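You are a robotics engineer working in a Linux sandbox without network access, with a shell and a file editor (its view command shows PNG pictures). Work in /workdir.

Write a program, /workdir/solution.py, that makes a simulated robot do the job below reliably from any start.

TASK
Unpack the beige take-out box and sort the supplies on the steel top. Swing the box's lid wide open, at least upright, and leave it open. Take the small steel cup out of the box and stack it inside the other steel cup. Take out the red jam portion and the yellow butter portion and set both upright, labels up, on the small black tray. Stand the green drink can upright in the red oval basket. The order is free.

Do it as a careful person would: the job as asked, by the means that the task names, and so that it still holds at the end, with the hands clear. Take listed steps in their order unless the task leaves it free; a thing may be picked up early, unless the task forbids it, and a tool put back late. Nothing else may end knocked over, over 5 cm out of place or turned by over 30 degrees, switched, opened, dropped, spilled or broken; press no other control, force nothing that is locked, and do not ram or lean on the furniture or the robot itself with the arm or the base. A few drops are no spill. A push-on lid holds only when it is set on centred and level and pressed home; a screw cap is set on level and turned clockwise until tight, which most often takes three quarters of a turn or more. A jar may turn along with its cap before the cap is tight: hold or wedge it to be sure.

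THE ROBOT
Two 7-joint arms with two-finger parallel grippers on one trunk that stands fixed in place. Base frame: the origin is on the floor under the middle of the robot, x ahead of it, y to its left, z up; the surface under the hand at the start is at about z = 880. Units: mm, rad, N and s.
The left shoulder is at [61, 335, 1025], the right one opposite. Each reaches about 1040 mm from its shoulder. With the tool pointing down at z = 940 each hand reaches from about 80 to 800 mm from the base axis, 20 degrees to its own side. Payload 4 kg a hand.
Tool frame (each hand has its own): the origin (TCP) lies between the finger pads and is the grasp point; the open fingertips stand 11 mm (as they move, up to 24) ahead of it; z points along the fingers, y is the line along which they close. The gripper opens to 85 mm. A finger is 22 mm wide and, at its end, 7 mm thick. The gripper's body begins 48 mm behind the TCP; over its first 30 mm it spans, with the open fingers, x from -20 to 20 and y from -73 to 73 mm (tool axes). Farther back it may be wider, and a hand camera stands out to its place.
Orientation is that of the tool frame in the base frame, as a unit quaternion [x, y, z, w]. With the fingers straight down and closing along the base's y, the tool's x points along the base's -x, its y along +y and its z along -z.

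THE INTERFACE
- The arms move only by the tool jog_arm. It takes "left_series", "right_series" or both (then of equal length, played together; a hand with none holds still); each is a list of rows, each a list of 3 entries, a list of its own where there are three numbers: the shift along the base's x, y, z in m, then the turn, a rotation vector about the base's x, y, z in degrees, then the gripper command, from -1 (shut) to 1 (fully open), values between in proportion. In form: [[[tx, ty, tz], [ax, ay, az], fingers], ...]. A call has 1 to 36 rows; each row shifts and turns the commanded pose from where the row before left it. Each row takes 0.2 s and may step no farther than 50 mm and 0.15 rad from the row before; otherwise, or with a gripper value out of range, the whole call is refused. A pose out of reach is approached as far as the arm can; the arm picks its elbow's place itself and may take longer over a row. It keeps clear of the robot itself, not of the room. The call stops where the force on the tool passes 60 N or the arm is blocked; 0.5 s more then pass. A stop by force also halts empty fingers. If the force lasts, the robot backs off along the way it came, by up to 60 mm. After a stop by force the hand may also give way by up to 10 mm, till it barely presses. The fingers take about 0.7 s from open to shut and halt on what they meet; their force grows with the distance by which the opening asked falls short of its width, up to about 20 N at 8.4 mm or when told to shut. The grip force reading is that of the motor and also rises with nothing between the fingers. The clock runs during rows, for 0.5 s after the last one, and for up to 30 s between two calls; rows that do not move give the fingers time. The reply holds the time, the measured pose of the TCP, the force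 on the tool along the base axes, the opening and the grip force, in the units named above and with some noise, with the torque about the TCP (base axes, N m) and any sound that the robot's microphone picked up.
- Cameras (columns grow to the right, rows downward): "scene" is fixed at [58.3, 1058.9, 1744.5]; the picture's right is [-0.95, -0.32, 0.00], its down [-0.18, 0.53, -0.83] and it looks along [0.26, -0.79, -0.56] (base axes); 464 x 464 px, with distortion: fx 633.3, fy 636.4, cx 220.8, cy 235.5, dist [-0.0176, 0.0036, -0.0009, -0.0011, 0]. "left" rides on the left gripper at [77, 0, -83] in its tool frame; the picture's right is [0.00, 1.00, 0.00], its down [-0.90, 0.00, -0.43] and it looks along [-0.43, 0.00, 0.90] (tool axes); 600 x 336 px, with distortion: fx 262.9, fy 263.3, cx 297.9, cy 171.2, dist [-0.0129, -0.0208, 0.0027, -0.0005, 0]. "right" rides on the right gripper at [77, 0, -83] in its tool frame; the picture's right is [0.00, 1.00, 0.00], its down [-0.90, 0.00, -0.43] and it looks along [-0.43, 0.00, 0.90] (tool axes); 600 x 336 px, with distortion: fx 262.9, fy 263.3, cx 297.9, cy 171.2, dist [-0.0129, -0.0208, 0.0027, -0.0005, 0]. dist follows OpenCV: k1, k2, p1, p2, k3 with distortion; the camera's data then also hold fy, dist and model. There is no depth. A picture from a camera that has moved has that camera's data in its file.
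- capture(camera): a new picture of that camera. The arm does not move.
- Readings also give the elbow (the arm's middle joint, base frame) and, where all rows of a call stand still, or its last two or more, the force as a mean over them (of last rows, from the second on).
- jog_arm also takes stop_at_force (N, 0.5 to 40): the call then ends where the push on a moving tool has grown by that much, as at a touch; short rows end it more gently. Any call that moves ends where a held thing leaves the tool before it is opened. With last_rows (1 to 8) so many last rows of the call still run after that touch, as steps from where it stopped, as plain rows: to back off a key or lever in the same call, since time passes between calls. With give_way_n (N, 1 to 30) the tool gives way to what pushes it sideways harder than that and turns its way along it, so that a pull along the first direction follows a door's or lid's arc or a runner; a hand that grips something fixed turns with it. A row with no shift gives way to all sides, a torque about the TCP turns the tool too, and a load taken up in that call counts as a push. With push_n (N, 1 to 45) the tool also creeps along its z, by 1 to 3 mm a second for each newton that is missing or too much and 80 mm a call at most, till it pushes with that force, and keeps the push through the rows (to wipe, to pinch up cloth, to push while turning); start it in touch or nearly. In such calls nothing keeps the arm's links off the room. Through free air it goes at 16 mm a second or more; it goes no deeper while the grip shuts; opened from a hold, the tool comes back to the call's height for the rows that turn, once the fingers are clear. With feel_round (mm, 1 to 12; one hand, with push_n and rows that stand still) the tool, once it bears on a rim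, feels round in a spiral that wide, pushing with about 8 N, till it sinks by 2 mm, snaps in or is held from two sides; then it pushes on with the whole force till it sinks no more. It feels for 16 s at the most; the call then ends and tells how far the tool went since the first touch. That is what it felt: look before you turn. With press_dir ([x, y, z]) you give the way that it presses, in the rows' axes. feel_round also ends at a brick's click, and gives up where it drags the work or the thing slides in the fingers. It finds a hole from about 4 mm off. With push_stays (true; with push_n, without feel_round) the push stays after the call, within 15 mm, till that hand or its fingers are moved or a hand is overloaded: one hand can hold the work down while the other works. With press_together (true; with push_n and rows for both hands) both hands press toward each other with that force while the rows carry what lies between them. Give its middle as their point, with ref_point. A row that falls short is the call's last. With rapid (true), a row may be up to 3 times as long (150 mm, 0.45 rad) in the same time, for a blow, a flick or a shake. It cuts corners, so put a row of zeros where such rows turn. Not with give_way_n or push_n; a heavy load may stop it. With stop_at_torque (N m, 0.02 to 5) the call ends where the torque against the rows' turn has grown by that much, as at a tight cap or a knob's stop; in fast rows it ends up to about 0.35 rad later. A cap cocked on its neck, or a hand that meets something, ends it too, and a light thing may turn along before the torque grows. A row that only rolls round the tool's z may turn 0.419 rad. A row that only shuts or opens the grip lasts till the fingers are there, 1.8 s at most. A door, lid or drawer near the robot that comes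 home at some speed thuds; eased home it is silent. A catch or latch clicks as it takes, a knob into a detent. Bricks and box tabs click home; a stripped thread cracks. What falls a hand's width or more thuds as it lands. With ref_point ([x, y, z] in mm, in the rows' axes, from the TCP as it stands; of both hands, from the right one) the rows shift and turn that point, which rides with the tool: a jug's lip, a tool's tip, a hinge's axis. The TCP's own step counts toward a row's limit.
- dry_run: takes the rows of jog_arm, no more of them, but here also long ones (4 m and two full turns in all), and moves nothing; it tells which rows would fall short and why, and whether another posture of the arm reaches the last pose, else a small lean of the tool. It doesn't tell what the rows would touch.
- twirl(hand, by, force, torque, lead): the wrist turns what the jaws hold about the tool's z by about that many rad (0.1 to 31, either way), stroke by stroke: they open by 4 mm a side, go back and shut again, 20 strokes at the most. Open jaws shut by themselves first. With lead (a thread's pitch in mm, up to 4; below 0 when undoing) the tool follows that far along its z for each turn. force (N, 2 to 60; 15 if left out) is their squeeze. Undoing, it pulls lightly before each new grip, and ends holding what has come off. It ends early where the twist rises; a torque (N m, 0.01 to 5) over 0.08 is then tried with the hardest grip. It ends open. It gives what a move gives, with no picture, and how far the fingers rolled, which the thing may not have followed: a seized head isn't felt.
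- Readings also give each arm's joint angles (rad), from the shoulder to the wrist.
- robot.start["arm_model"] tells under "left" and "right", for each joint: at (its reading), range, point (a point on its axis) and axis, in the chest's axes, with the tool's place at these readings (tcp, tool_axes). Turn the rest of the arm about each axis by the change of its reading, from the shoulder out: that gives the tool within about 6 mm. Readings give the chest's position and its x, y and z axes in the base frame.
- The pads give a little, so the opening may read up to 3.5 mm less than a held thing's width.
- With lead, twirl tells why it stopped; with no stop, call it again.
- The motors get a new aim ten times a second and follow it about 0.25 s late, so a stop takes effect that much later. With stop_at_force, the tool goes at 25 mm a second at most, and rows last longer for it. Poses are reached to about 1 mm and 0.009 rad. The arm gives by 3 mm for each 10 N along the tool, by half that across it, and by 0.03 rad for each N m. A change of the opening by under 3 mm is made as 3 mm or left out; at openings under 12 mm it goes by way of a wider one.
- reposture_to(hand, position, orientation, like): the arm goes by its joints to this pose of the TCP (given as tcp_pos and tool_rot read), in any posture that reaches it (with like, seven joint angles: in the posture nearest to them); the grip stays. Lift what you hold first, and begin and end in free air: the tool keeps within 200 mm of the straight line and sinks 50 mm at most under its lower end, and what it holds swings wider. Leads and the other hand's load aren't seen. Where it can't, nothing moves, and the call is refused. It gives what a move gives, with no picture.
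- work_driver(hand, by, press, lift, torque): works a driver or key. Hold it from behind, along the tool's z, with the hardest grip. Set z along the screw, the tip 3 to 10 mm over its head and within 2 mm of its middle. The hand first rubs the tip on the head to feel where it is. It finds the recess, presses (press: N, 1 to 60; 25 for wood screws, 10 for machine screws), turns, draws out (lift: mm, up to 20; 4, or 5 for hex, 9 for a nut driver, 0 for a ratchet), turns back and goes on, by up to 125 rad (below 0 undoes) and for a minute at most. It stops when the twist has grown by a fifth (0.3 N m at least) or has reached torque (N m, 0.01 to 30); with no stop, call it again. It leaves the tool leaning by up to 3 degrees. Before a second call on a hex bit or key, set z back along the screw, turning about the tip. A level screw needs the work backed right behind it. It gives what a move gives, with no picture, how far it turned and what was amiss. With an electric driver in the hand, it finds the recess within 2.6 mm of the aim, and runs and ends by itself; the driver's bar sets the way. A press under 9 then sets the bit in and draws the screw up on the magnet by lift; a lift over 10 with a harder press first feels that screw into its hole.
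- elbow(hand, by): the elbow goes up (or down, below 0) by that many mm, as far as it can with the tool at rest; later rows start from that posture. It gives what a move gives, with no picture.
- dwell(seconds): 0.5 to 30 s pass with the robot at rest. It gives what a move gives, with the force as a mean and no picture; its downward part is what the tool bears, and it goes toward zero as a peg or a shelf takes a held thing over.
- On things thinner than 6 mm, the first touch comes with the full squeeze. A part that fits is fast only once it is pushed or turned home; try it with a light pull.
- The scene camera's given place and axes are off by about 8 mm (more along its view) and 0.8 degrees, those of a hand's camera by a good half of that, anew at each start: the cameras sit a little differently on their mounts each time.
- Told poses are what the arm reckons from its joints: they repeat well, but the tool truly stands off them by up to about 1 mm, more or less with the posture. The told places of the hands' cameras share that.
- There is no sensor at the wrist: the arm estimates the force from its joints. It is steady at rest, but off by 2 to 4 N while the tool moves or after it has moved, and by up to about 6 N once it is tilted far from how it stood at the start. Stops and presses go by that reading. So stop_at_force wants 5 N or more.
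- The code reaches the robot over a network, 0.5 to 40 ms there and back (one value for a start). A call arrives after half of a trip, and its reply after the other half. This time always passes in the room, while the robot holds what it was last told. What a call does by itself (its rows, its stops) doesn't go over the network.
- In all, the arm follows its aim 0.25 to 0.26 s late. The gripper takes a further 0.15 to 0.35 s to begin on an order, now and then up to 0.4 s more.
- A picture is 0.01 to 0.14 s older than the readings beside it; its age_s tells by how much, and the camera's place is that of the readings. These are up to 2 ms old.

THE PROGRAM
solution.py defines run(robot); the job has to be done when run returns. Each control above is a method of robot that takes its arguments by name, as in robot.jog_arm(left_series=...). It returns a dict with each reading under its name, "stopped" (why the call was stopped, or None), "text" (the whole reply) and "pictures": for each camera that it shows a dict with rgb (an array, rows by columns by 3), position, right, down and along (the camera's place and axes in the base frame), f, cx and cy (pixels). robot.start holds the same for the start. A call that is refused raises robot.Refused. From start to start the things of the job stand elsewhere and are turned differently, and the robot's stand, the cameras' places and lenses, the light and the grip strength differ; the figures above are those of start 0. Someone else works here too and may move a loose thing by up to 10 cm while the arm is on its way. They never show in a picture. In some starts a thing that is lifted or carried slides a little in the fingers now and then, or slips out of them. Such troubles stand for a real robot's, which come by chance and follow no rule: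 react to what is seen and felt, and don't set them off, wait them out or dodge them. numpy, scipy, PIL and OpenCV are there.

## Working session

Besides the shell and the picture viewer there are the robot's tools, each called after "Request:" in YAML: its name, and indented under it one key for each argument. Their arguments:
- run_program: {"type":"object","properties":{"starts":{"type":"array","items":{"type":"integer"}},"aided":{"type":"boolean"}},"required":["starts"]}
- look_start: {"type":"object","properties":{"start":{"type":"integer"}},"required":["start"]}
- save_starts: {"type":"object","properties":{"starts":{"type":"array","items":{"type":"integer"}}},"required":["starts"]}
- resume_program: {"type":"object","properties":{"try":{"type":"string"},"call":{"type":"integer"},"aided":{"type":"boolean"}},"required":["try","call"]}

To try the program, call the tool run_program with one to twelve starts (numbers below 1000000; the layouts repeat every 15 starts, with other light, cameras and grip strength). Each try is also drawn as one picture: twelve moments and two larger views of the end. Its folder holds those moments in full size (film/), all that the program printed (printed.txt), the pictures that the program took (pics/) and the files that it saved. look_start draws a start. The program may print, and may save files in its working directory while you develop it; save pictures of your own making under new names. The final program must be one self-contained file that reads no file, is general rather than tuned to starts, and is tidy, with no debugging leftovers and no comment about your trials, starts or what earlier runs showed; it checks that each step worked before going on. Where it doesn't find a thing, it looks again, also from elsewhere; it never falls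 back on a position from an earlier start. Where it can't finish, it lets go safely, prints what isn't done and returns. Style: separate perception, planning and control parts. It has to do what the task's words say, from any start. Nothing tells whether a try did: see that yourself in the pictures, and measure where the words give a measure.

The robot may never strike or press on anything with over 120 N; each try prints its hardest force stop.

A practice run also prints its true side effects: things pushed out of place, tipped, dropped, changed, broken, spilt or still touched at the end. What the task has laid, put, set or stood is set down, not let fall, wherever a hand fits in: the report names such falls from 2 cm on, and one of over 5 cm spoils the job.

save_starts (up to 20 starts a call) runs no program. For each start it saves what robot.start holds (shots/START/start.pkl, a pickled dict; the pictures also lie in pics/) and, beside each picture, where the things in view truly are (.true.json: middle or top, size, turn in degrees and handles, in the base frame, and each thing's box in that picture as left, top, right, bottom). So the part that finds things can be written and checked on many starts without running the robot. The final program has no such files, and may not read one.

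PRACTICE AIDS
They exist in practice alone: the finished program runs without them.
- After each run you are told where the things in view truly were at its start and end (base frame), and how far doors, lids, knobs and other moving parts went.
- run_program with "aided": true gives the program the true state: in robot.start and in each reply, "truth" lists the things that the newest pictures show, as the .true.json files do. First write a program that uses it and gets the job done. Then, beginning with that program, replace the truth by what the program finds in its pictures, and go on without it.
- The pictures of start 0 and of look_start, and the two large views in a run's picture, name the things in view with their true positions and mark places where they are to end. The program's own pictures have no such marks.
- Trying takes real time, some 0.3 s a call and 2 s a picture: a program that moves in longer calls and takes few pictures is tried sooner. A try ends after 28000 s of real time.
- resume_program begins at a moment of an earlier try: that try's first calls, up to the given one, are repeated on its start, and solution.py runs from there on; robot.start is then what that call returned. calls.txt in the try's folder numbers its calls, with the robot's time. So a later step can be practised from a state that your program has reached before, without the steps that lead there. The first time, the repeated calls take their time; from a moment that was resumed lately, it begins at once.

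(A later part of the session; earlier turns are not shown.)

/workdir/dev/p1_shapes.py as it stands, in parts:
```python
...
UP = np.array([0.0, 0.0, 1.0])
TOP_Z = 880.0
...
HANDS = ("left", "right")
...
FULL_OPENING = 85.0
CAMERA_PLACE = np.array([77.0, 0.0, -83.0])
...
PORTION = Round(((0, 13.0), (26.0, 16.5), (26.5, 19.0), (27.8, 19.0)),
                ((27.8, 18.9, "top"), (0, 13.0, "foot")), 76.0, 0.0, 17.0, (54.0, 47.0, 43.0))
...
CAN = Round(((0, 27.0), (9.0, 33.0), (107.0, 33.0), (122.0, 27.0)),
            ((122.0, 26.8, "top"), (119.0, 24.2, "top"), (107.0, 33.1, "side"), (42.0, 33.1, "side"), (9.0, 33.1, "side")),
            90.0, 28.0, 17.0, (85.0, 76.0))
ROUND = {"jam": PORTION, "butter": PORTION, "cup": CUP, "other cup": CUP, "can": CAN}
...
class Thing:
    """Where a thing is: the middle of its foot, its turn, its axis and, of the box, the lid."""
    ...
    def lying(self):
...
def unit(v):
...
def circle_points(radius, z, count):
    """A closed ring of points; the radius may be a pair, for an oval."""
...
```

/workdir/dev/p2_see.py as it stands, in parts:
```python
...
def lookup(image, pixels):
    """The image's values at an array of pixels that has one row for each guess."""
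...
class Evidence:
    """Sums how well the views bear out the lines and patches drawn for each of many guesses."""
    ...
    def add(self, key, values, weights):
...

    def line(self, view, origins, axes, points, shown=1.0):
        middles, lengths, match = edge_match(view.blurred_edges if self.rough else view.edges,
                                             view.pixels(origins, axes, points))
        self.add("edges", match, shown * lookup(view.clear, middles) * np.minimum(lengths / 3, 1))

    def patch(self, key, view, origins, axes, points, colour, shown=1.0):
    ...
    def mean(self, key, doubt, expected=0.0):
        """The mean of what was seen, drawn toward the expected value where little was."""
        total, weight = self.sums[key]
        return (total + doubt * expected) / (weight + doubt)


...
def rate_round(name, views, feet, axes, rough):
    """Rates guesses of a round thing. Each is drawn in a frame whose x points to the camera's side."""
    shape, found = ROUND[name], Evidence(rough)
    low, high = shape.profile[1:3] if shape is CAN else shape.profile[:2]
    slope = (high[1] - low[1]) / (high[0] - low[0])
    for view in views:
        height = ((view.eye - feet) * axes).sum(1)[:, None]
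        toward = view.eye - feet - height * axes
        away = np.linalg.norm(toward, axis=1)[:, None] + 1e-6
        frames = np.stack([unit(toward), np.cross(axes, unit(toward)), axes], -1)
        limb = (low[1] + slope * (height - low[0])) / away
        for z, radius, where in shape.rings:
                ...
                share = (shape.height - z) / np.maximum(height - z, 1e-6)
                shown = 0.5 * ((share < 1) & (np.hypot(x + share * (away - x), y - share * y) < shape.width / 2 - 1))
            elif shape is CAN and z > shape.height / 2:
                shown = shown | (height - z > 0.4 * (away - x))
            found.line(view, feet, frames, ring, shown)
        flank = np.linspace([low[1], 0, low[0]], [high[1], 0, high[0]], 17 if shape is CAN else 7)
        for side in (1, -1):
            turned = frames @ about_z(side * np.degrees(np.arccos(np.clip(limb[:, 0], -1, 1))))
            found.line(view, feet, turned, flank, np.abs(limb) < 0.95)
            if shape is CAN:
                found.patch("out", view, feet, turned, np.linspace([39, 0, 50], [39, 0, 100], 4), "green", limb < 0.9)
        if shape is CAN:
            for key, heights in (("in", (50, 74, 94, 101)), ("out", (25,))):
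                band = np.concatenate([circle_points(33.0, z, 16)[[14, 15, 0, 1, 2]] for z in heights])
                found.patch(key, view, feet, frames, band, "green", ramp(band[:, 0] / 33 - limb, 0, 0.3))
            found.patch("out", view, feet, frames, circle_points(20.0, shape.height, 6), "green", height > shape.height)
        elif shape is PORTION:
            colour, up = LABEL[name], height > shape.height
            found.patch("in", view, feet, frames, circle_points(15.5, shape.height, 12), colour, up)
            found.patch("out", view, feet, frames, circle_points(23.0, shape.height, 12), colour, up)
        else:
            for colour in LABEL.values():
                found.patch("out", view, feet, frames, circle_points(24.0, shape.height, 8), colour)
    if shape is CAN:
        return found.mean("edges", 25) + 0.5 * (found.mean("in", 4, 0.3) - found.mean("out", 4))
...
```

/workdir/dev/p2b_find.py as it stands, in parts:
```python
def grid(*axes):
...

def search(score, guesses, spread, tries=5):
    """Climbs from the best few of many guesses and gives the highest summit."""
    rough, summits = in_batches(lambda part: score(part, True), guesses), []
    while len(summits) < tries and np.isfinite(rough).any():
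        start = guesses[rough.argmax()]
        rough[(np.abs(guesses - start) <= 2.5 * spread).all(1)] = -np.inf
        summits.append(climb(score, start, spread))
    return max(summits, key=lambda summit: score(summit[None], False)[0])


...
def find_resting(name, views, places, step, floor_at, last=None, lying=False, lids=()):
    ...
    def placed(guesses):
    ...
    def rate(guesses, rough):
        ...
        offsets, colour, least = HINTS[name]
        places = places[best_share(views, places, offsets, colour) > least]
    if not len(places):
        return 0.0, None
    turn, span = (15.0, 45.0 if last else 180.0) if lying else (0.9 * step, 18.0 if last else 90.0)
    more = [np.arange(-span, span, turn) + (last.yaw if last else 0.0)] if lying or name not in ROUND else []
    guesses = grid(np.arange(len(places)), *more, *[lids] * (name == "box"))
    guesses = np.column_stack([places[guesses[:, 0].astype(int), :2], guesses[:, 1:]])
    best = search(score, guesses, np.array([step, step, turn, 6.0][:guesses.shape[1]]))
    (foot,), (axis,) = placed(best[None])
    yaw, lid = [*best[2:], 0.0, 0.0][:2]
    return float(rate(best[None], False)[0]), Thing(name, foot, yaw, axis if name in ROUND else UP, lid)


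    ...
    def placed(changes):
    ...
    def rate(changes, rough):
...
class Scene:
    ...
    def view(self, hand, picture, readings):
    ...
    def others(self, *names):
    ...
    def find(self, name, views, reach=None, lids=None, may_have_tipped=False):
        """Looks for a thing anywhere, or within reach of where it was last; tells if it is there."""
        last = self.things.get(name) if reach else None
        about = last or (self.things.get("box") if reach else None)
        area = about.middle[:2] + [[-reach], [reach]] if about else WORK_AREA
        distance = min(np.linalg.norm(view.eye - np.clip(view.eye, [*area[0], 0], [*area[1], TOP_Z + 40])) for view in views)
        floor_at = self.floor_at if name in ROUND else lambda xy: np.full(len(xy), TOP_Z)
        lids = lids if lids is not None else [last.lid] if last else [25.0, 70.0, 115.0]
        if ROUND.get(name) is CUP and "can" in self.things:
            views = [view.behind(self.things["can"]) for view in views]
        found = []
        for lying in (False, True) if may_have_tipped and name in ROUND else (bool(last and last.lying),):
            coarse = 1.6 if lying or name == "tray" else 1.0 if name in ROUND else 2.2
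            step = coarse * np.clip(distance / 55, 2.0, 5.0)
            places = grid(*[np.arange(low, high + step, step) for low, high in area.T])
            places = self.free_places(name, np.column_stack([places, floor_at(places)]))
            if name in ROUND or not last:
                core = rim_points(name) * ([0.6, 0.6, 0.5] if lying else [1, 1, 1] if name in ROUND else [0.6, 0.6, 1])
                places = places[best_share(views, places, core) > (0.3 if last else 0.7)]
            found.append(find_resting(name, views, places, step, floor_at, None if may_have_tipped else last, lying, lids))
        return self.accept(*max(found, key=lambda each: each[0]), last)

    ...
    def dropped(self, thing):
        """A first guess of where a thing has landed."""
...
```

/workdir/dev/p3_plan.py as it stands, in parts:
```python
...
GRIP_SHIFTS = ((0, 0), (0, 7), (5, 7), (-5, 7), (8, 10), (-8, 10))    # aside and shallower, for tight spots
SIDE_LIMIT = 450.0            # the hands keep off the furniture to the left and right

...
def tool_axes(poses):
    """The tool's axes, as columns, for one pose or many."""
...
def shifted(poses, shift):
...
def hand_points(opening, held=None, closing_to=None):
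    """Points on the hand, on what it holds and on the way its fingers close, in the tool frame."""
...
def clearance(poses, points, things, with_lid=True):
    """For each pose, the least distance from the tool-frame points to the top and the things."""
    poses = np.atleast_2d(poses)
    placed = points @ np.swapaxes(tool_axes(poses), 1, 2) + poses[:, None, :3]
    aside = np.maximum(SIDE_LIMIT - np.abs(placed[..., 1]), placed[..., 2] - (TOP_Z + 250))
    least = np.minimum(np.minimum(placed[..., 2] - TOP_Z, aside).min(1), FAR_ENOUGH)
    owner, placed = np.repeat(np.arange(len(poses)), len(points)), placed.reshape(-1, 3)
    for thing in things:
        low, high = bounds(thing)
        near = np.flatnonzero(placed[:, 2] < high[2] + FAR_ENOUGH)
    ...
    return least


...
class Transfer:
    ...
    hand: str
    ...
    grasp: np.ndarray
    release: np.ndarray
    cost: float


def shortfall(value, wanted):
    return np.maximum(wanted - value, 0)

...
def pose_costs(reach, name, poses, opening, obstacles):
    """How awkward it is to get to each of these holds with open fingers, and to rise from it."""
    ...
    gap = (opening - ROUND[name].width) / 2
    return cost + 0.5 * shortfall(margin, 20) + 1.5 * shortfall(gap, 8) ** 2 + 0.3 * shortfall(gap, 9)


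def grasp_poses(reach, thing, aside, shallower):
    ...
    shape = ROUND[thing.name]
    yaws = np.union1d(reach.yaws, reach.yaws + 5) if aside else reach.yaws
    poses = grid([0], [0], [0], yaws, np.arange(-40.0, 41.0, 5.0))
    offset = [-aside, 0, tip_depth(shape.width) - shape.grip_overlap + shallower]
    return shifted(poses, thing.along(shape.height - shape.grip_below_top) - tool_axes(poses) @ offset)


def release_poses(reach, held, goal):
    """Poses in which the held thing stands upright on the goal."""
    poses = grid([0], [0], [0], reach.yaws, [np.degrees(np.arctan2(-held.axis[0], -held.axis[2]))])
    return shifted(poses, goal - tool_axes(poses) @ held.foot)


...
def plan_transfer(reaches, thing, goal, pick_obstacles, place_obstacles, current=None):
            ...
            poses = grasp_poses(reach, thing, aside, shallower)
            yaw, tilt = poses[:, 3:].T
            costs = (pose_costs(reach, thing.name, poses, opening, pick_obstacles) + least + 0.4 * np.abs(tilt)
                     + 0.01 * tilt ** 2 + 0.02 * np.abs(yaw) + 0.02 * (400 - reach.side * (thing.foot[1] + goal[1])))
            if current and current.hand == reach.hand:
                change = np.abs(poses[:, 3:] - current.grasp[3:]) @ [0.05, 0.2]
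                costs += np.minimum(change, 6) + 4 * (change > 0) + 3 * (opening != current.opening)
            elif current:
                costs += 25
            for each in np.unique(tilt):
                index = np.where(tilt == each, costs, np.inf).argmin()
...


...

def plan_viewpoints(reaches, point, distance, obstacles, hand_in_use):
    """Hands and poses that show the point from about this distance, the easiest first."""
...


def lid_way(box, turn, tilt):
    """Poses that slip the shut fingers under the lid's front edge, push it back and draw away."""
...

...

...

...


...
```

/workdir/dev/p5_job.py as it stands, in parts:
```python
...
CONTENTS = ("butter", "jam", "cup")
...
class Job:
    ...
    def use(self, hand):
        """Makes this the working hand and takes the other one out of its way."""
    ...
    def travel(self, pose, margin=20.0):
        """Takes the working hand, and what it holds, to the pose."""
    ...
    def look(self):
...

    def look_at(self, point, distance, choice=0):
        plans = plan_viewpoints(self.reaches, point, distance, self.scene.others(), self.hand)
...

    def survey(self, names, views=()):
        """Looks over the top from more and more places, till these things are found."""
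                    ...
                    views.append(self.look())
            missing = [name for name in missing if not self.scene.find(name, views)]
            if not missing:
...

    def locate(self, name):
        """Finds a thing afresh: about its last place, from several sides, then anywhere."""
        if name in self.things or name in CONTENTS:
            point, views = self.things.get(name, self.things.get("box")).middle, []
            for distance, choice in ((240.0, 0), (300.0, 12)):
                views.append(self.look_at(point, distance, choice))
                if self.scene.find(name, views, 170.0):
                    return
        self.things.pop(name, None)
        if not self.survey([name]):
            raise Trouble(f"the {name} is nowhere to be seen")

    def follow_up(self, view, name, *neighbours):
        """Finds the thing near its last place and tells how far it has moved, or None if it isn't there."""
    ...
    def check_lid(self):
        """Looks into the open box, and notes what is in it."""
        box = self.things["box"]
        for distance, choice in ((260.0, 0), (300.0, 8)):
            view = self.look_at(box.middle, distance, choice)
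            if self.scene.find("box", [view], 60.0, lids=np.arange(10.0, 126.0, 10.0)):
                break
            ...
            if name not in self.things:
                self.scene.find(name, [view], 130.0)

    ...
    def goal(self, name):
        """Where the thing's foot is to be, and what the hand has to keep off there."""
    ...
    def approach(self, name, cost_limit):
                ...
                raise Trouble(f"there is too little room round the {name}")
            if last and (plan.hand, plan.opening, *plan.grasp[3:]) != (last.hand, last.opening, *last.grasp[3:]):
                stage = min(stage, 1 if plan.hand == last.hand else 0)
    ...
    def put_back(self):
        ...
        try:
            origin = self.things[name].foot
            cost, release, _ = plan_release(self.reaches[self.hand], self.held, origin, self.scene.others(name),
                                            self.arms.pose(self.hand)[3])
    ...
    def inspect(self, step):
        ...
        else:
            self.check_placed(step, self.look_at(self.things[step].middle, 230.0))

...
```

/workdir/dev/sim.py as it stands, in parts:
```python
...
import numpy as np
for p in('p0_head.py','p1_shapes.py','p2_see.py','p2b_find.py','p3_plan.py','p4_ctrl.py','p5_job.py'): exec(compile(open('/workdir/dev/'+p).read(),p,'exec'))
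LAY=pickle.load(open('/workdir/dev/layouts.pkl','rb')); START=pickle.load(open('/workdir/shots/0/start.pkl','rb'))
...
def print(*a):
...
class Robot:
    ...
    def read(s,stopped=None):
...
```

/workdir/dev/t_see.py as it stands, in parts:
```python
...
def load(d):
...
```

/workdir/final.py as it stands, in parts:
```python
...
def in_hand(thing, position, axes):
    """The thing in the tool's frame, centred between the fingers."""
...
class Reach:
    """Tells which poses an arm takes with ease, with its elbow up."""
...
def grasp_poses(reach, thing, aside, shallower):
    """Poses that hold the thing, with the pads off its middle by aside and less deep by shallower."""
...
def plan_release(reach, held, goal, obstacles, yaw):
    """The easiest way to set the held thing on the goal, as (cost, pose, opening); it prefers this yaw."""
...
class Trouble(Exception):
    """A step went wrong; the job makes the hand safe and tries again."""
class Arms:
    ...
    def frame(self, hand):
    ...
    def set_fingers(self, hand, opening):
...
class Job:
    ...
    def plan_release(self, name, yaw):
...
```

```bash
cd /workdir/dev; python3 - <<'E'
def sub(f,a,b,c=1):
    s=open(f).read(); assert a in s,(f,a); open(f,'w').write(s.replace(a,b,c))
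f='p2_see.py'
sub(f,'''        if shape is CAN:
            for key, heights''','''        if lying.any():
            found.patch("box", view, feet, frames, circle_points(0.25 * shape.width, shape.height / 2, 6), "beige", lying)
        if shape is CAN:
            for key, heights''')
sub(f,'''    shape, found = ROUND[name], Evidence(rough)
''','''    shape, found, lying = ROUND[name], Evidence(rough), axes[:, 2:] < 0.7
''')
sub(f,'''    if shape is CAN:
        return found.mean("edges", 25) + 0.5 * (found.mean("in", 4, 0.3) - found.mean("out", 4))
    if shape is PORTION:
        return 0.6 * found.mean("edges", 10) + 0.6 * (found.mean("in", 3) - found.mean("out", 3))
    return 1.3 * found.mean("edges", 12) - found.mean("out", 4)
''','''    if shape is CAN:
        score = found.mean("edges", 25) + 0.5 * (found.mean("in", 4, 0.3) - found.mean("out", 4))
    elif shape is PORTION:
        score = 0.6 * found.mean("edges", 10) + 0.6 * (found.mean("in", 3) - found.mean("out", 3))
    else:
        score = 1.3 * found.mean("edges", 12) - found.mean("out", 4)
    return score - 0.4 * found.mean("box", 2)
''')
sub(f,'''        total, weight = self.sums[key]''','''        total, weight = self.sums.get(key, (0.0, 0.0))''')
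f='p2b_find.py'
sub(f,'''np.array([step, step, turn, 6.0][:guesses.shape[1]]))''','''np.array([step, step, turn, 6.0][:guesses.shape[1]]), 12 if lying else 5)''')
sub(f,'''def search(score, guesses, spread, tries=5):''','''def search(score, guesses, spread, tries):''')
sub(f,'''coarse = 1.6 if lying or name == "tray" else 1.0 if name in ROUND else 2.2''','''coarse = 1.0 if name in ROUND else 1.6 if name == "tray" else 2.2''')
E
export OMP_NUM_THREADS=1 OPENBLAS_NUM_THREADS=1; python3 t11.py tip > /tmp/a.txt 2>&1 & python3 t11.py up > /tmp/b.txt 2>&1; wait; grep "cup\|jam 75" /tmp/a.txt; grep cup /tmp/b.txt
```

```text
start1 cup 76 1 0.30 e146 y0 0s | 0.46 e103 y353 1s
start1 cup 76 1 0.32 e163 y0 0s | 0.53 e0 y354 2s
start1 cup 76 1 0.25 e112 y0 0s | 0.48 e180 y87 2s
start1 cup 76 2 0.30 e146 y0 0s | 0.52 e0 y353 5s
start13 cup 30 1 0.40 e199 y0 0s | 0.52 e70 y90 1s
start13 cup 30 1 0.28 e179 y0 0s | 0.69 e68 y89 1s
start13 cup 30 1 0.32 e91 y0 0s | 0.66 e105 y91 2s
start13 cup 30 2 0.40 e199 y0 0s | 0.61 e188 y232 4s
start2 cup 76 1 0.31 e12 y0 0s | 0.54 e148 y1 1s
start2 cup 76 1 0.34 e72 y0 0s | 0.44 e176 y302 2s
start2 cup 76 1 0.27 e12 y0 0s | 0.66 e1 y291 2s
start2 cup 76 2 0.26 e213 y0 0s | 0.65 e1 y291 4s
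start8 jam 75 1 0.25 e187 y0 0s | 0.42 e206 y299 1s
start8 jam 75 1 0.27 e145 y0 0s | 0.42 e144 y182 1s
start8 jam 75 1 0.34 e6 y0 0s | 0.94 e2 y360 1s
start8 jam 75 2 0.22 e234 y0 0s | 0.90 e2 y360 4s
start8 cup 76 1 0.30 e9 y0 0s | 0.55 e2 y285 1s
start8 cup 76 1 0.43 e72 y0 0s | 0.68 e2 y284 2s
start8 cup 76 1 0.25 e13 y0 0s | 0.84 e2 y286 2s
start8 cup 76 2 0.24 e8 y0 0s | 0.77 e2 y285 5s
start0 cup 0 1 0.82 e2 y0 0s | 0.49 e10 y186 1s
start4 cup 0 1 0.75 e1 y0 0s | 0.75 e214 y26 1s
start7 cup 0 1 0.70 e2 y0 0s | 0.48 e9 y211 1s
```

```bash
cd /workdir/dev; python3 - <<'E'
def sub(f,a,b,c=1):
    s=open(f).read(); assert a in s,(f,a); open(f,'w').write(s.replace(a,b,c))
f='p2_see.py'
sub(f,'''        if lying.any():
            found.patch("box", view, feet, frames, circle_points(0.25 * shape.width, shape.height / 2, 6), "beige", lying)
''','')
sub(f,'''    shape, found, lying = ROUND[name], Evidence(rough), axes[:, 2:] < 0.7
''','''    shape, found = ROUND[name], Evidence(rough)
''')
sub(f,'''        total, weight = self.sums.get(key, (0.0, 0.0))''','''        total, weight = self.sums[key]''')
sub(f,'''    def line(self, view, origins, axes, points, shown=1.0):''','''    def line(self, view, origins, axes, points, shown=1.0, part=None):''')
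sub(f,'''        self.add("edges", match, shown * lookup(view.clear, middles) * np.minimum(lengths / 3, 1))
''','''        for key in ("edges", part) if part else ("edges",):
            self.add(key, match, shown * lookup(view.clear, middles) * np.minimum(lengths / 3, 1))
''')
sub(f,'''found.line(view, feet, turned, flank, np.abs(limb) < 0.95)''','''found.line(view, feet, turned, flank, np.abs(limb) < 0.95, "flanks")''')
sub(f,'''    if shape is CAN:
        score = found.mean("edges", 25) + 0.5 * (found.mean("in", 4, 0.3) - found.mean("out", 4))
    elif shape is PORTION:
        score = 0.6 * found.mean("edges", 10) + 0.6 * (found.mean("in", 3) - found.mean("out", 3))
    else:
        score = 1.3 * found.mean("edges", 12) - found.mean("out", 4)
    return score - 0.4 * found.mean("box", 2)
''','''    edges = found.mean("edges", 25 if shape is CAN else 11)
    lying = axes[:, 2] < 0.7        # then its rings show as straight lines, which any rim would bear out
    edges = np.where(lying, 0.3 * edges + 0.7 * np.minimum(edges, found.mean("flanks", 2) + 0.1), edges)
    if shape is CAN:
        return edges + 0.5 * (found.mean("in", 4, 0.3) - found.mean("out", 4))
    if shape is PORTION:
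        return 0.6 * edges + 0.6 * (found.mean("in", 3) - found.mean("out", 3))
    return 1.3 * edges - found.mean("out", 4)
''')
E
export OMP_NUM_THREADS=1 OPENBLAS_NUM_THREADS=1; python3 t11.py tip > /tmp/a.txt 2>&1 & python3 t11.py up > /tmp/b.txt 2>&1; wait; grep "cup\|jam 75\|can\|jam 1" /tmp/a.txt; cat /tmp/b.txt
```

```text
start0 jam 10 1 0.60 e3 y0 0s | 0.63 e21 y175 1s
start0 jam 10 1 0.64 e3 y0 0s | 0.63 e23 y175 1s
start0 jam 10 1 0.55 e5 y0 0s | 0.55 e20 y164 2s
start0 jam 10 2 0.62 e3 y0 0s | 0.64 e22 y178 4s
start1 can 90 1 0.39 e39 y0 0s | 0.86 e2 y121 1s
start1 can 90 1 0.40 e39 y0 0s | 0.91 e1 y121 2s
start1 can 90 1 0.45 e31 y0 0s | 0.96 e1 y121 2s
start1 can 90 2 0.37 e37 y0 0s | 0.93 e1 y121 5s
start1 cup 76 1 0.31 e146 y0 0s | 0.46 e68 y86 1s
start1 cup 76 1 0.33 e163 y0 0s | 0.55 e0 y354 1s
start1 cup 76 1 0.26 e112 y0 0s | 0.64 e0 y353 1s
start1 cup 76 2 0.31 e146 y0 0s | 0.57 e0 y353 3s
start13 cup 30 1 0.42 e199 y0 0s | 0.47 e164 y104 1s
start13 cup 30 1 0.29 e179 y0 0s | 0.40 e174 y198 1s
start13 cup 30 1 0.32 e91 y0 0s | 0.56 e112 y177 1s
start13 cup 30 2 0.42 e204 y0 0s | 0.52 e205 y129 2s
start2 jam 13 1 0.68 e5 y0 0s | 0.70 e21 y179 1s
start2 jam 13 1 0.67 e4 y0 0s | 0.67 e20 y168 1s
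start2 jam 13 1 0.82 e3 y0 0s | 0.46 e24 y77 1s
start2 jam 13 2 0.80 e4 y0 0s | 0.52 e25 y180 2s
start2 cup 76 1 0.31 e12 y0 0s | 0.62 e1 y290 1s
start2 cup 76 1 0.34 e72 y0 0s | 0.66 e1 y292 1s
start2 cup 76 1 0.27 e12 y0 0s | 0.70 e1 y291 1s
start2 cup 76 2 0.26 e213 y0 0s | 0.72 e1 y291 3s
start8 jam 75 1 0.25 e187 y0 0s | 0.33 e144 y24 1s
start8 jam 75 1 0.27 e145 y0 0s | 0.37 e141 y187 1s
start8 jam 75 1 0.33 e6 y0 0s | 0.93 e2 y360 1s
start8 jam 75 2 0.22 e234 y0 0s | 0.89 e2 y360 2s
start8 cup 76 1 0.30 e9 y0 0s | 0.57 e2 y285 1s
start8 cup 76 1 0.44 e72 y0 0s | 0.75 e2 y285 1s
start8 cup 76 1 0.25 e13 y0 0s | 0.86 e2 y286 1s
start8 cup 76 2 0.24 e8 y0 0s | 0.80 e2 y286 2s
start0 can 0 1 0.63 e0 y0 0s | 0.38 e175 y270 1s
start0 butter 0 1 0.77 e2 y0 0s | 0.59 e12 y188 1s
start0 cup 0 1 0.83 e2 y0 0s | 0.50 e10 y186 1s
start1 jam 0 1 0.88 e1 y0 0s | 0.45 e8 y219 1s
start13 jam 0 1 0.63 e3 y0 0s | 0.57 e16 y195 1s
start2 can 0 1 0.79 e1 y0 0s | 0.41 e204 y355 1s
start2 butter 0 1 0.74 e2 y0 0s | 0.65 e19 y207 1s
start4 can 0 1 0.63 e1 y0 0s | 0.32 e47 y229 1s
start4 butter 0 1 0.66 e1 y0 0s | 0.44 e13 y172 1s
start4 jam 0 1 0.56 e2 y0 0s | 0.38 e24 y122 1s
start4 cup 0 1 0.76 e1 y0 0s | 0.50 e9 y216 1s
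start7 can 0 1 0.99 e1 y0 0s | 0.47 e39 y99 1s
start7 butter 0 1 0.64 e0 y0 0s | 0.64 e18 y187 1s
start7 jam 0 1 0.66 e1 y0 0s | 0.60 e18 y149 1s
start7 cup 0 1 0.71 e2 y0 0s | 0.49 e9 y210 1s
start8 can 0 1 1.00 e1 y0 0s | 0.52 e40 y247 1s
start9 can 0 1 0.94 e2 y0 0s | 0.50 e41 y96 1s
```

```bash
cd /workdir/dev; python3 - <<'E'
def sub(f,a,b,c=1):
    s=open(f).read(); assert a in s,(f,a); open(f,'w').write(s.replace(a,b,c))
f='p2b_find.py'
sub(f,'''    return float(rate(best[None], False)[0]), Thing(name, foot, yaw, axis if name in ROUND else UP, lid)''',
'''    return float(rate(best[None], False)[0]) - 0.1 * lying, Thing(name, foot, yaw, axis if name in ROUND else UP, lid)''')
f='p3_plan.py'
sub(f,'''    return cost + 0.5 * shortfall(margin, 20) + 1.5 * shortfall(gap, 8) ** 2 + 0.3 * shortfall(gap, 9)
''','''    cost += 0.5 * shortfall(margin, 20) + 1.5 * shortfall(gap, 8) ** 2 + 0.3 * shortfall(gap, 9)
    return cost + 0.2 * np.abs(poses[:, 4]) + 0.005 * poses[:, 4] ** 2
''')
sub(f,'''    yaws = np.union1d(reach.yaws, reach.yaws + 5) if aside else reach.yaws
    poses = grid([0], [0], [0], yaws, np.arange(-40.0, 41.0, 5.0))
''','''    if thing.lying:
        poses = grid([0], [0], [0], thing.yaw % 180 + np.arange(-540, 361, 180), np.arange(-65.0, 66.0, 5.0))
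    else:
        yaws = np.union1d(reach.yaws, reach.yaws + 5) if aside else reach.yaws
        poses = grid([0], [0], [0], yaws, np.arange(-40.0, 41.0, 5.0))
''')
sub(f,'''def release_poses(reach, held, goal):
    """Poses in which the held thing stands upright on the goal."""
    poses = grid([0], [0], [0], reach.yaws, [np.degrees(np.arctan2(-held.axis[0], -held.axis[2]))])
''','''def upright_tilt(axis):
    """The tool's tilt that brings an axis, or each of many, upright; the axis is given in the tool's frame."""
    return np.degrees(np.arctan2(-axis[..., 0], -axis[..., 2]))


def release_poses(reach, held, goal):
    """Poses in which the held thing stands upright on the goal."""
    poses = grid([0], [0], [0], reach.yaws, [upright_tilt(held.axis)])
''')
sub(f,'''            yaw, tilt = poses[:, 3:].T
            costs = (pose_costs(reach, thing.name, poses, opening, pick_obstacles) + least + 0.4 * np.abs(tilt)
                     + 0.01 * tilt ** 2 + 0.02 * np.abs(yaw) + 0.02 * (400 - reach.side * (thing.foot[1] + goal[1])))
''','''            yaw, tilt = poses[:, 3], np.round(upright_tilt(thing.axis @ tool_axes(poses)), 1)
            costs = (pose_costs(reach, thing.name, poses, opening, pick_obstacles) + least + 0.02 * np.abs(yaw)
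                     + 0.02 * (400 - reach.side * (thing.foot[1] + goal[1])))
''')
sub(f,'''4 * (change > 0) + 3''','''4 * (change > 0.2) + 3''')
sub(f,'''            for each in np.unique(tilt):''','''            for each in np.unique(tilt[np.abs(tilt) < 80]):''')
sub(f,'''    release: np.ndarray
    cost: float
''','''    release: np.ndarray
    cost: float

    def is_like(self, other):
        return (self.hand, self.opening) == (other.hand, other.opening) and np.abs(self.grasp - other.grasp)[3:].max() < 4
''')
s=open(f).read()
a=s.index('def plan_viewpoints'); b=s.index('def lid_way')
s=s[:a]+'''def plan_viewpoint(reaches, thing, distance, others, hand_in_use, eyes):
    """A hand and a pose that show the thing from this distance, past the others and unlike these eyes, or None."""
    sight, plans = unit(np.array([-0.3, 0, 1])), []
    line_of_sight = CAMERA_PLACE + np.arange(20.0, distance - 60, 10.0)[:, None] * sight
    for reach in reaches.values():
        poses = grid([0], [0], [0], reach.yaws[::2], np.arange(-40.0, 41.0, 10.0))
        poses = shifted(poses, thing.middle - tool_axes(poses) @ (CAMERA_PLACE + distance * sight))
        margin, room = reach.margin(poses), clearance(poses, hand_points(FULL_OPENING), [thing, *others])
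        costs = (0.05 * np.abs(poses[:, 3]) + 0.3 * np.abs(poses[:, 4]) + shortfall(margin, 20) + shortfall(room, 30)
                 + 2 * shortfall(clearance(poses, line_of_sight, others), 20)
                 - 0.03 * reach.side * thing.foot[1] - 6 * (reach.hand == hand_in_use))
        for eye in eyes:
            apart = np.degrees(np.arccos(np.clip(tool_axes(poses) @ sight @ unit(thing.middle - eye), -1, 1)))
            costs += 1.5 * shortfall(apart, 35)
        plans += [(cost, reach.hand, pose) for cost, pose, ok in zip(costs, poses, (margin > 0) & (room > 15)) if ok]
    return min(plans, key=lambda plan: plan[0])[1:] if plans else None


'''+s[b:]
open(f,'w').write(s)

f='p5_job.py'
s=open(f).read()
a=s.index('    def look_at'); b=s.index('    def survey')
s=s[:a]+'''    def look_at(self, thing, distance, earlier_views=()):
        """Takes a picture of the thing, from another side than the earlier views."""
        plan = plan_viewpoint(self.reaches, thing, distance, self.scene.others(thing.name), self.hand,
                              [view.eye for view in earlier_views])
        if plan is None:
            raise Trouble(f"no hand gets to a place that shows the {thing.name}")
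        hand, pose = plan
        self.use(hand)
        self.arms.set_fingers(hand, FULL_OPENING)
        self.travel(pose)
        return self.look()

'''+s[b:]
a=s.index('    def locate'); b=s.index('    def follow_up')
s=s[:a]+'''    def locate(self, name):
        """Finds a thing afresh, standing or lying: about its last place, from several sides, then anywhere."""
        about, views = self.things.get(name, self.things.get("box") if name in CONTENTS else None), []
        for distance in (240.0, 240.0, 280.0, 320.0) if about else ():
            views.append(self.look_at(about, distance, views))
            for pair in itertools.product(views[:-1], views[-1:]):
                if self.scene.find(name, pair, 170.0, may_have_tipped=True):
                    return
        if not self.survey([name], may_have_tipped=True):
            raise Trouble(f"the {name} is nowhere to be seen")

'''+s[b:]
open(f,'w').write(s)
sub(f,'''    def survey(self, names, views=()):''','''    def survey(self, names, views=(), may_have_tipped=False):''')
sub(f,'''self.scene.find(name, views)]''','''self.scene.find(name, views, may_have_tipped=may_have_tipped)]''')
sub(f,'''        box = self.things["box"]
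        for distance, choice in ((260.0, 0), (300.0, 8)):
            view = self.look_at(box.middle, distance, choice)
            if self.scene.find("box", [view], 60.0, lids=np.arange(10.0, 126.0, 10.0)):''','''        views = []
        for distance in (260.0, 300.0):
            views.append(self.look_at(self.things["box"], distance, views))
            if self.scene.find("box", views, 60.0, lids=np.arange(10.0, 126.0, 10.0)):''')
sub(f,'''self.scene.find(name, [view], 130.0)''','''self.scene.find(name, views, 130.0)''')
sub(f,'''self.look_at(self.things[step].middle, 230.0)''','''self.look_at(self.things[step], 230.0)''')
sub(f,'''            if last and (plan.hand, plan.opening, *plan.grasp[3:]) != (last.hand, last.opening, *last.grasp[3:]):''','''            if last and not plan.is_like(last):''')
sub(f,'''            origin = self.things[name].foot
''','''            origin = self.scene.dropped(self.things[name]).foot
''')
E
cat > sim_more.py <<'E'
_resting=resting
def resting(n,*a):
    if isinstance(a[0],str):
        f,ax=_resting(n,a[1],a[2],ROUND[n].lying_lean); return [Thing(n,f[0],a[2][0],ax[0])]
    return _resting(n,*a)
def allowed(s,t,last,k): return k.get('may_have_tipped') or t.lying==bool(last and last.lying)
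E
export OMP_NUM_THREADS=1 OPENBLAS_NUM_THREADS=1; (time python3 sim.py sliplying:can 0 30 > /tmp/a.txt 2>&1;  python3 sim.py sliplying:jam 0 24 >> /tmp/a.txt 2>&1) & (time python3 sim.py sliplying:cup 0 30 > /tmp/b.txt 2>&1); wait; cut -c1-330 /tmp/a.txt /tmp/b.txt | sed "s/the [a-z]* slipped out of the fingers//"
```

```text
6 FAIL  can->lying [687.0, -221.0, 913.0] ax [-0.4, -0.9, 0.0] worst (9.6, 'can feel_way/take/transfer/do_step') rows 119 cpu 2 ['', 'there is too little room round the can'] 9
10 FAIL  can->lying [507.0, -182.0, 913.0] ax [-0.2, -1.0, 0.0] worst (9.6, 'can feel_way/take/transfer/do_step') rows 116 cpu 3 ['', 'there is too little room round the can'] 9
11 FAIL  can->lying [733.0, -178.0, 913.0] ax [1.0, 0.2, 0.0] worst (9.6, 'can feel_way/take/transfer/do_step') rows 114 cpu 2 ['', 'there is too little room round the can'] 9
21 FAIL  can->lying [667.0, -246.0, 913.0] ax [-0.4, -0.9, 0.0] worst (9.6, 'can feel_way/take/transfer/do_step') rows 117 cpu 2 ['', 'there is too little room round the can'] 9
23 FAIL  can->lying [651.0, -191.0, 913.0] ax [0.8, 0.7, 0.0] worst (9.6, 'can feel_way/take/transfer/do_step') rows 93 cpu 3 ['', 'there is too little room round the can'] 9
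24 FAIL  can->lying [559.0, -136.0, 913.0] ax [-1.0, -0.0, 0.0] worst (9.6, 'can feel_way/take/transfer/do_step') rows 154 cpu 3 ['', 'there is too little room round the can'] 9
25 FAIL  can->lying [517.0, -186.0, 913.0] ax [-0.6, 0.8, 0.0] worst (9.6, 'can feel_way/take/transfer/do_step') rows 127 cpu 4 ['', 'there is too little room round the can'] 9
27 FAIL  can->lying [752.0, -184.0, 913.0] ax [-0.4, 0.9, 0.0] worst (9.6, 'can feel_way/take/transfer/do_step') rows 108 cpu 2 ['', 'there is too little room round the can'] 9
28 ok  worst (-32.2, 'can back_off/make_safe/attempt/run') rows 170 cpu 3 [''] 1
failed 8
5 ok  jam->lying [476.0, -23.0, 896.0] ax [-0.2, 0.9, 0.2] worst (-0.6, 'tray feel_way/take/transfer/do_step') rows 427 cpu 7 [''] 1
11 FAIL  jam->lying [694.0, -50.0, 900.0] ax [1.0, 0.2, 0.2] worst (2.7, 'basket feel_way/set_down/deliver/transfer') rows 271 cpu 8 ['', 'there is too little room round the jam'] 7
14 FAIL  jam->lying [584.0, 54.0, 900.0] ax [0.6, -0.7, 0.2] worst (2.7, 'basket feel_way/set_down/deliver/transfer') rows 263 cpu 8 ['', 'there is too little room round the jam'] 7
16 ok  jam->lying [389.0, 88.0, 900.0] ax [-0.8, 0.5, 0.2] worst (-0.8, 'tray take/transfer/do_step/attempt') rows 370 cpu 19 [''] 1
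19 ok  jam->lying [590.0, 143.0, 896.0] ax [0.9, 0.4, 0.2] worst (-0.9, 'tray take/transfer/do_step/attempt') rows 397 cpu 9 [''] 1
21 FAIL  jam->lying [653.0, -21.0, 896.0] ax [0.8, 0.5, 0.2] worst (2.7, 'basket feel_way/set_down/deliver/transfer') rows 261 cpu 7 ['', 'there is too little room round the jam'] 7
23 FAIL  jam->lying [608.0, -68.0, 900.0] ax [0.7, 0.6, 0.2] worst (2.7, 'basket feel_way/set_down/deliver/transfer') rows 265 cpu 11 ['', 'there is too little room round the jam'] 7
failed 4
0 FAIL  cup->lying [506.0, 305.0, 905.0] ax [-0.8, -0.6, 0.3] worst (2.7, 'basket feel_way/set_down/deliver/transfer') rows 248 cpu 8 ['', 'there is too little room round the cup'] 7
3 FAIL  cup->lying [687.0, 215.0, 905.0] ax [-0.8, -0.5, 0.3] worst (2.7, 'basket feel_way/set_down/deliver/transfer') rows 277 cpu 6 ['', 'there is too little room round the cup'] 7
7 FAIL  cup->lying [454.0, 302.0, 905.0] ax [1.0, 0.0, 0.3] worst (2.7, 'basket feel_way/set_down/deliver/transfer') rows 274 cpu 5 ['', 'there is too little room round the cup'] 7
9 FAIL  cup->lying [492.0, 125.0, 905.0] ax [0.6, -0.7, 0.3] worst (2.7, 'basket feel_way/set_down/deliver/transfer') rows 271 cpu 8 ['', 'there is too little room round the cup'] 7
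11 FAIL  cup->lying [704.0, 30.0, 909.0] ax [1.0, 0.2, 0.3] worst (2.7, 'basket feel_way/set_down/deliver/transfer') rows 268 cpu 6 ['', 'there is too little room round the cup'] 7
16 ok  cup->lying [523.0, 247.0, 905.0] ax [0.7, -0.7, 0.3] worst (-0.2, 'other cup let_go/put_back/make_safe/attempt') rows 507 cpu 15 ['', 'the cup could not be set down'] 2
21 FAIL  cup->lying [713.0, 115.0, 905.0] ax [-0.3, -0.9, 0.3] worst (2.7, 'basket feel_way/set_down/deliver/transfer') rows 280 cpu 5 ['', 'there is too little room round the cup'] 7
24 FAIL  cup->lying [514.0, 137.0, 905.0] ax [0.4, -0.9, 0.3] worst (2.7, 'basket feel_way/set_down/deliver/transfer') rows 264 cpu 8 ['', 'there is too little room round the cup'] 7
failed 7
real	2m8.617s
user	2m7.785s
sys	0m0.359s

real	4m46.735s
user	4m41.435s
sys	0m3.608s
```

```bash
cd /workdir; python3 - <<'E'
import json,glob,collections
S=collections.defaultdict(list)
for f in glob.glob('runs/00[3-7]*/log.json'):
    for e in json.load(open(f)):
        for t in e['truth']:
            if 'centre' in t and t['name'] not in('sauce cup','jam portion','butter portion','drink can'): S[t['name']].append((*t['centre'],*(t.get('size') or [0,0,0])))
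import numpy as np
for n,a in S.items():
    a=np.array(a); print(n,len(a),a.min(0)[:3],a.max(0)[:3],a[0,3:])
E
python3 dev/mont.py /tmp/m.png 3 0.9 shots/{0,3,6}/pics/*scene.png shots/{7,11,13}/pics/*scene.png
```

```text
take-out box lid 1318 [506. -50. 969.] [877.  84. 982.] [0. 0. 0.]
bill tray 1318 [284. -37. 887.] [541. 203. 887.] [170. 110.  14.]
serving basket 1318 [ 256. -228.  902.] [ 540. -108.  902.] [226. 156.  44.]
take-out box 1314 [492. -50. 900.] [752.  84. 900.] [200. 150.  40.]
retarder thermostat 911 [ 203. -250.  845.] [ 353. -150.  845.] [0. 0. 0.]
lemon half 2263 [330. 393. 904.] [540. 545. 904.] [58. 58. 36.]
side plate 830 [360. 410. 892.] [510. 510. 892.] [190. 181.  23.]
top dough drawer 930 [362. -50. 732.] [512.  50. 732.] [0. 0. 0.]
fourth dough drawer 444 [362. -50. 619.] [512.  50. 619.] [0. 0. 0.]
middle dough drawer 29 [362. -50. 506.] [512.  50. 506.] [0. 0. 0.]
lemon press 125 [770. 430. 980.] [920. 530. 980.] [170. 240. 200.]
beaker 21 [580. 570. 920.] [940. 670. 920.] [80. 76. 80.]
lemon press lever 25 [ 847.  430. 1227.] [ 947.  480. 1227.] [0. 0. 0.]
```

View /tmp/m.png

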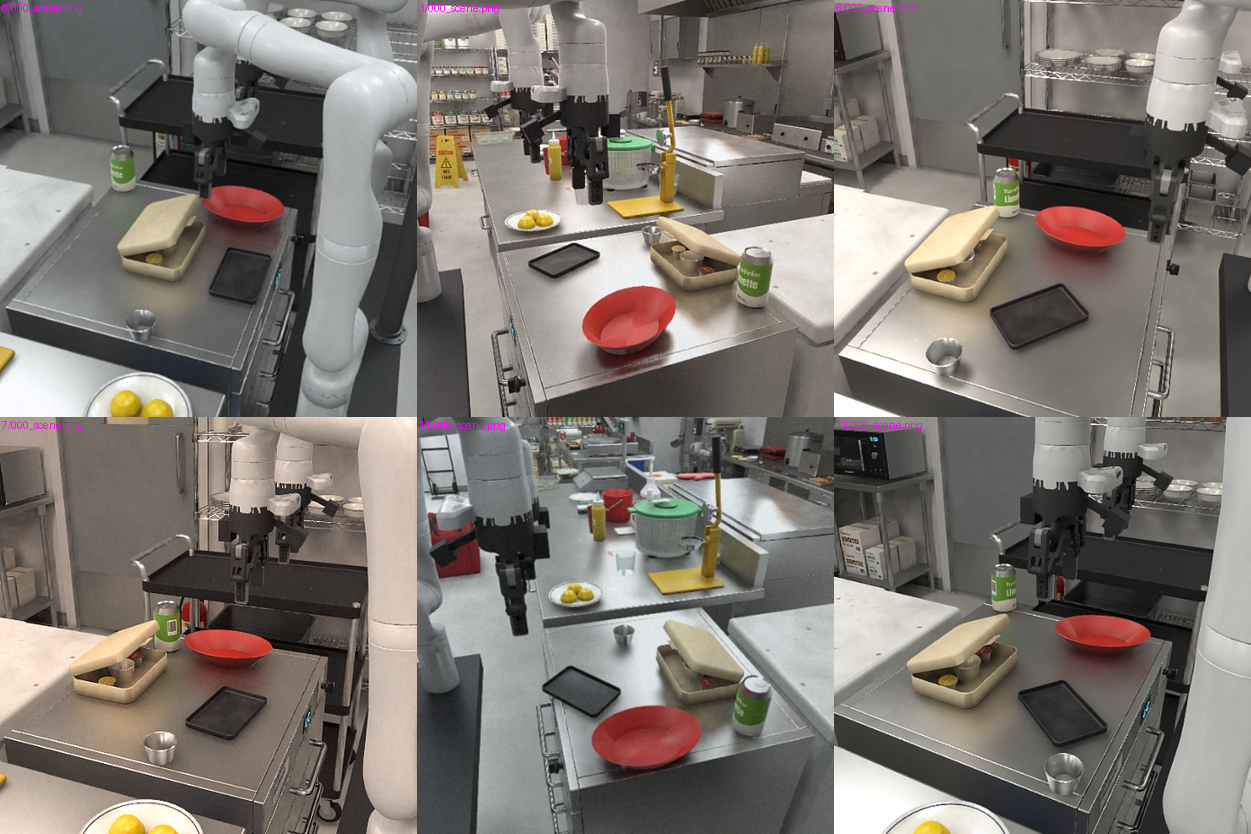

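```bash
cd /workdir/dev; python3 - <<'E'
def sub(f,a,b,c=1):
    s=open(f).read(); assert a in s,(f,a); open(f,'w').write(s.replace(a,b,c))
f='p3_plan.py'
sub(f,'''SIDE_LIMIT = 450.0            # the hands keep off the furniture to the left and right''','''LEFT_LIMIT, RIGHT_LIMIT = 440.0, -580.0    # the hands keep off the furniture beyond these''')
sub(f,'''    aside = np.maximum(SIDE_LIMIT - np.abs(placed[..., 1]), placed[..., 2] - (TOP_Z + 250))
''','''    aside = np.maximum(np.minimum(LEFT_LIMIT - placed[..., 1], placed[..., 1] - RIGHT_LIMIT), placed[..., 2] - (TOP_Z + 250))
''')
E
export OMP_NUM_THREADS=1 OPENBLAS_NUM_THREADS=1; (time python3 sim.py sliplying:can 0 30 > /tmp/a.txt 2>&1) & V=1 python3 sim.py sliplying:cup 16 17 | awk '/slipped/{p=1} p' | head -40 | cut -c1-150; wait;  cut -c1-130 /tmp/a.txt
```

```text
!! the cup slipped out of the fingers
  left 1 [507. 225. 974.] 85 ['look_at', 'locate', 'transfer', 'do_step']
  left 3 [ 514.  229. 1045.] 85 ['follow', 'travel', 'look_at', 'locate']
  left 18 [ 522.  217. 1045.] 85 ['follow', 'travel', 'look_at', 'locate']
  left 3 [550. 217. 995.] 85 ['follow', 'travel', 'approach', 'transfer']
  left 2 [544. 224. 959.] 85 ['follow', 'travel', 'approach', 'transfer']
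  left 1 [544. 224. 959.] 80 ['approach', 'transfer', 'do_step', 'attempt']
  left 1 [540. 228. 939.] 80 ['follow', 'travel', 'approach', 'transfer']
  left 1 [540. 228. 935.] 80 ['follow', 'take', 'transfer', 'do_step']
  left 6 [536. 232. 915.] 80 ['feel_way', 'take', 'transfer', 'do_step']
  left 1 [536. 232. 915.] 60 ['take', 'transfer', 'do_step', 'attempt']
  left 34 [449. 151. 971.] 60 ['follow', 'travel', 'peek', 'deliver']
  left 4 [461. 220. 967.] 60 ['follow', 'travel', 'deliver', 'transfer']
  left 6 [449. 151. 971.] 60 ['follow', 'travel', 'peek', 'deliver']
  left 4 [461. 220. 967.] 60 ['follow', 'travel', 'deliver', 'transfer']
  left 6 [449. 151. 971.] 60 ['follow', 'travel', 'peek', 'deliver']
  left 4 [461. 220. 967.] 60 ['follow', 'travel', 'deliver', 'transfer']
  left 6 [449. 151. 971.] 60 ['follow', 'travel', 'peek', 'deliver']
  left 4 [461. 220. 967.] 60 ['follow', 'travel', 'deliver', 'transfer']
  left 6 [449. 151. 971.] 60 ['follow', 'travel', 'peek', 'deliver']
  left 4 [461. 220. 967.] 60 ['follow', 'travel', 'deliver', 'transfer']
!! the cup could not be set down
  left 6 [520. 243. 970.] 60 ['follow', 'travel', 'put_back', 'make_safe']
  left 1 [520. 243. 920.] 69 ['let_go', 'put_back', 'make_safe', 'attempt']
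  left 5 [479. 194. 956.] 69 ['follow', 'let_go', 'put_back', 'make_safe']
  left 1 [479. 194. 956.] 85 ['look_at', 'locate', 'transfer', 'do_step']
  left 33 [ 530.  251. 1045.] 85 ['follow', 'travel', 'look_at', 'locate']
  left 18 [ 538.  238. 1045.] 85 ['follow', 'travel', 'look_at', 'locate']
  left 19 [ 523.  247. 1006.] 85 ['follow', 'travel', 'approach', 'transfer']
  left 2 [523. 247. 968.] 85 ['follow', 'travel', 'approach', 'transfer']
  left 1 [523. 247. 968.] 80 ['approach', 'transfer', 'do_step', 'attempt']
  left 1 [523. 247. 948.] 80 ['follow', 'travel', 'approach', 'transfer']
  left 1 [523. 247. 944.] 80 ['follow', 'take', 'transfer', 'do_step']
  left 6 [523. 247. 923.] 80 ['feel_way', 'take', 'transfer', 'do_step']
  left 1 [523. 247. 923.] 60 ['take', 'transfer', 'do_step', 'attempt']
  left 5 [510. 243. 974.] 60 ['follow', 'travel', 'peek', 'deliver']
  left 3 [462. 225. 970.] 60 ['follow', 'travel', 'deliver', 'transfer']
  left 1 [462. 225. 966.] 60 ['follow', 'set_down', 'deliver', 'transfer']
  left 1 [462. 225. 942.] 80 ['let_go', 'transfer', 'do_step', 'attempt']
  left 5 [ 462.  225. 1015.] 80 ['follow', 'let_go', 'transfer', 'do_step']
6 FAIL  can->lying [687.0, -221.0, 913.0] ax [-0.4, -0.9, 0.0] worst (9.6, 'can feel_way/take/transfer/do_step') rows 119 cpu 2 ['
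10 FAIL  can->lying [507.0, -182.0, 913.0] ax [-0.2, -1.0, 0.0] worst (9.6, 'can feel_way/take/transfer/do_step') rows 116 cpu 3 [
11 FAIL  can->lying [733.0, -178.0, 913.0] ax [1.0, 0.2, 0.0] worst (9.6, 'can feel_way/take/transfer/do_step') rows 114 cpu 2 ['t
23 FAIL  can->lying [651.0, -191.0, 913.0] ax [0.8, 0.7, 0.0] worst (9.6, 'can feel_way/take/transfer/do_step') rows 93 cpu 3 ['th
24 FAIL  can->lying [559.0, -136.0, 913.0] ax [-1.0, -0.0, 0.0] worst (9.6, 'can feel_way/take/transfer/do_step') rows 154 cpu 3 [
25 FAIL  can->lying [517.0, -186.0, 913.0] ax [-0.6, 0.8, 0.0] worst (9.6, 'can feel_way/take/transfer/do_step') rows 127 cpu 3 ['
27 FAIL  can->lying [752.0, -184.0, 913.0] ax [-0.4, 0.9, 0.0] worst (9.6, 'can feel_way/take/transfer/do_step') rows 108 cpu 2 ['
28 ok  worst (-32.2, 'can back_off/make_safe/attempt/run') rows 170 cpu 3 ['the can slipped out of the fingers'] 1
failed 7
real	2m18.740s
user	2m16.701s
sys	0m0.529s
```

```bash
cd /workdir/dev; cat > t12.py <<'E'
import sys; sys.argv=['x']
exec(open('sim.py').read().split("if __name__")[0])
R={h:Reach(START,h) for h in HANDS}
for k,mid,ax in((10,(507,-182),(-.2,-1)),(6,(687,-221),(-.4,-.9)),(9,(559,-136),(-1,0)),(10,(517,-186),(-.6,.8))):
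    W={n:Thing(n,f.copy(),y,lid=l) for n,(f,y,l) in LAY[k].items()}
    t=resting('can','lying',np.array([[*mid,880.]]),np.array([np.degrees(np.arctan2(ax[1],ax[0]))]))[0]
    oth=[o for n,o in W.items() if n!='can']
    for h in ('right',):
        P=grasp_poses(R[h],t,0,0); c=pose_costs(R[h],'can',P,85.,oth); ut=upright_tilt(t.axis@tool_axes(P)); m=R[h].margin(P)
        cl=clearance(P,hand_points(85.,closing_to=66.),oth)
        for i in np.flatnonzero((np.abs(ut)<80)&(m>-10))[::3]:
            held=in_hand(t,P[i,:3],tool_axes(P[i])); r=plan_release(R[h],held,W['basket'].foot+4*UP,oth,P[i,3])
            print(k,h,P[i].round(),round(ut[i]),round(m[i]),round(cl[i]),c[i].round(),r[0].round()); builtins.print(MSG.pop())
E
python3 t12.py
```

```text
10 right [ 501. -214.  913. -281.   15.] -75 34 -1 inf 65.0
10 right [ 500. -215.  913. -281.   30.] -60 34 -1 inf 44.0
10 right [ 500. -215.  913. -281.   45.] -45 42 -1 inf 25.0
10 right [ 500. -215.  913. -281.   60.] -30 46 -22 inf 13.0
10 right [ 500. -215.  913. -101.  -60.] 30 19 -1 inf 12.0
10 right [ 500. -215.  913. -101.  -45.] 45 36 -1 inf 22.0
10 right [ 500. -215.  913. -101.  -30.] 60 34 -1 inf 37.0
10 right [ 501. -214.  913. -101.  -15.] 75 34 -1 inf 58.0
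6 right [ 674. -251.  913. -294.   15.] -75 42 -1 inf 53.0
6 right [ 674. -251.  913. -294.   30.] -60 40 -1 inf 35.0
6 right [ 673. -251.  913. -294.   45.] -45 41 -1 inf 22.0
6 right [ 673. -251.  913. -294.   60.] -30 49 -22 inf 13.0
6 right [ 673. -251.  913. -114.  -60.] 30 38 -1 inf 13.0
6 right [ 673. -251.  913. -114.  -45.] 45 41 -1 inf 22.0
6 right [ 674. -251.  913. -114.  -30.] 60 40 -1 inf 37.0
6 right [ 674. -251.  913. -114.  -15.] 75 47 -1 inf 60.0
9 right [ 526. -136.  913. -180.  -50.] 40 -5 -11 inf 20.0
9 right [ 526. -136.  913. -180.  -35.] 55 6 -10 inf 31.0
9 right [ 526. -136.  913. -180.  -20.] 70 18 -11 inf 54.0
9 right [ 526. -136.  913.    0.   20.] -70 18 -11 inf 59.0
9 right [ 526. -136.  913.    0.   35.] -55 6 -10 inf 31.0
9 right [ 526. -136.  913.    0.   50.] -40 21 -11 inf 20.0
9 right [ 526. -136.  913.    0.   65.] -25 -10 -32 inf 11.0
10 right [ 497. -159.  913. -233.  -65.] 25 1 -2 inf 8.0
10 right [ 497. -159.  913. -233.  -50.] 40 12 -9 inf 17.0
10 right [ 497. -159.  913. -233.  -35.] 55 27 -11 inf 28.0
10 right [ 497. -159.  913. -233.  -20.] 70 40 -10 inf 52.0
10 right [ 497. -159.  913.  -53.   20.] -70 40 -10 inf 47.0
10 right [ 497. -159.  913.  -53.   35.] -55 45 -11 inf 28.0
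10 right [ 497. -159.  913.  -53.   50.] -40 45 -9 inf 17.0
10 right [ 497. -159.  913.  -53.   65.] -25 34 -32 inf 8.0
```

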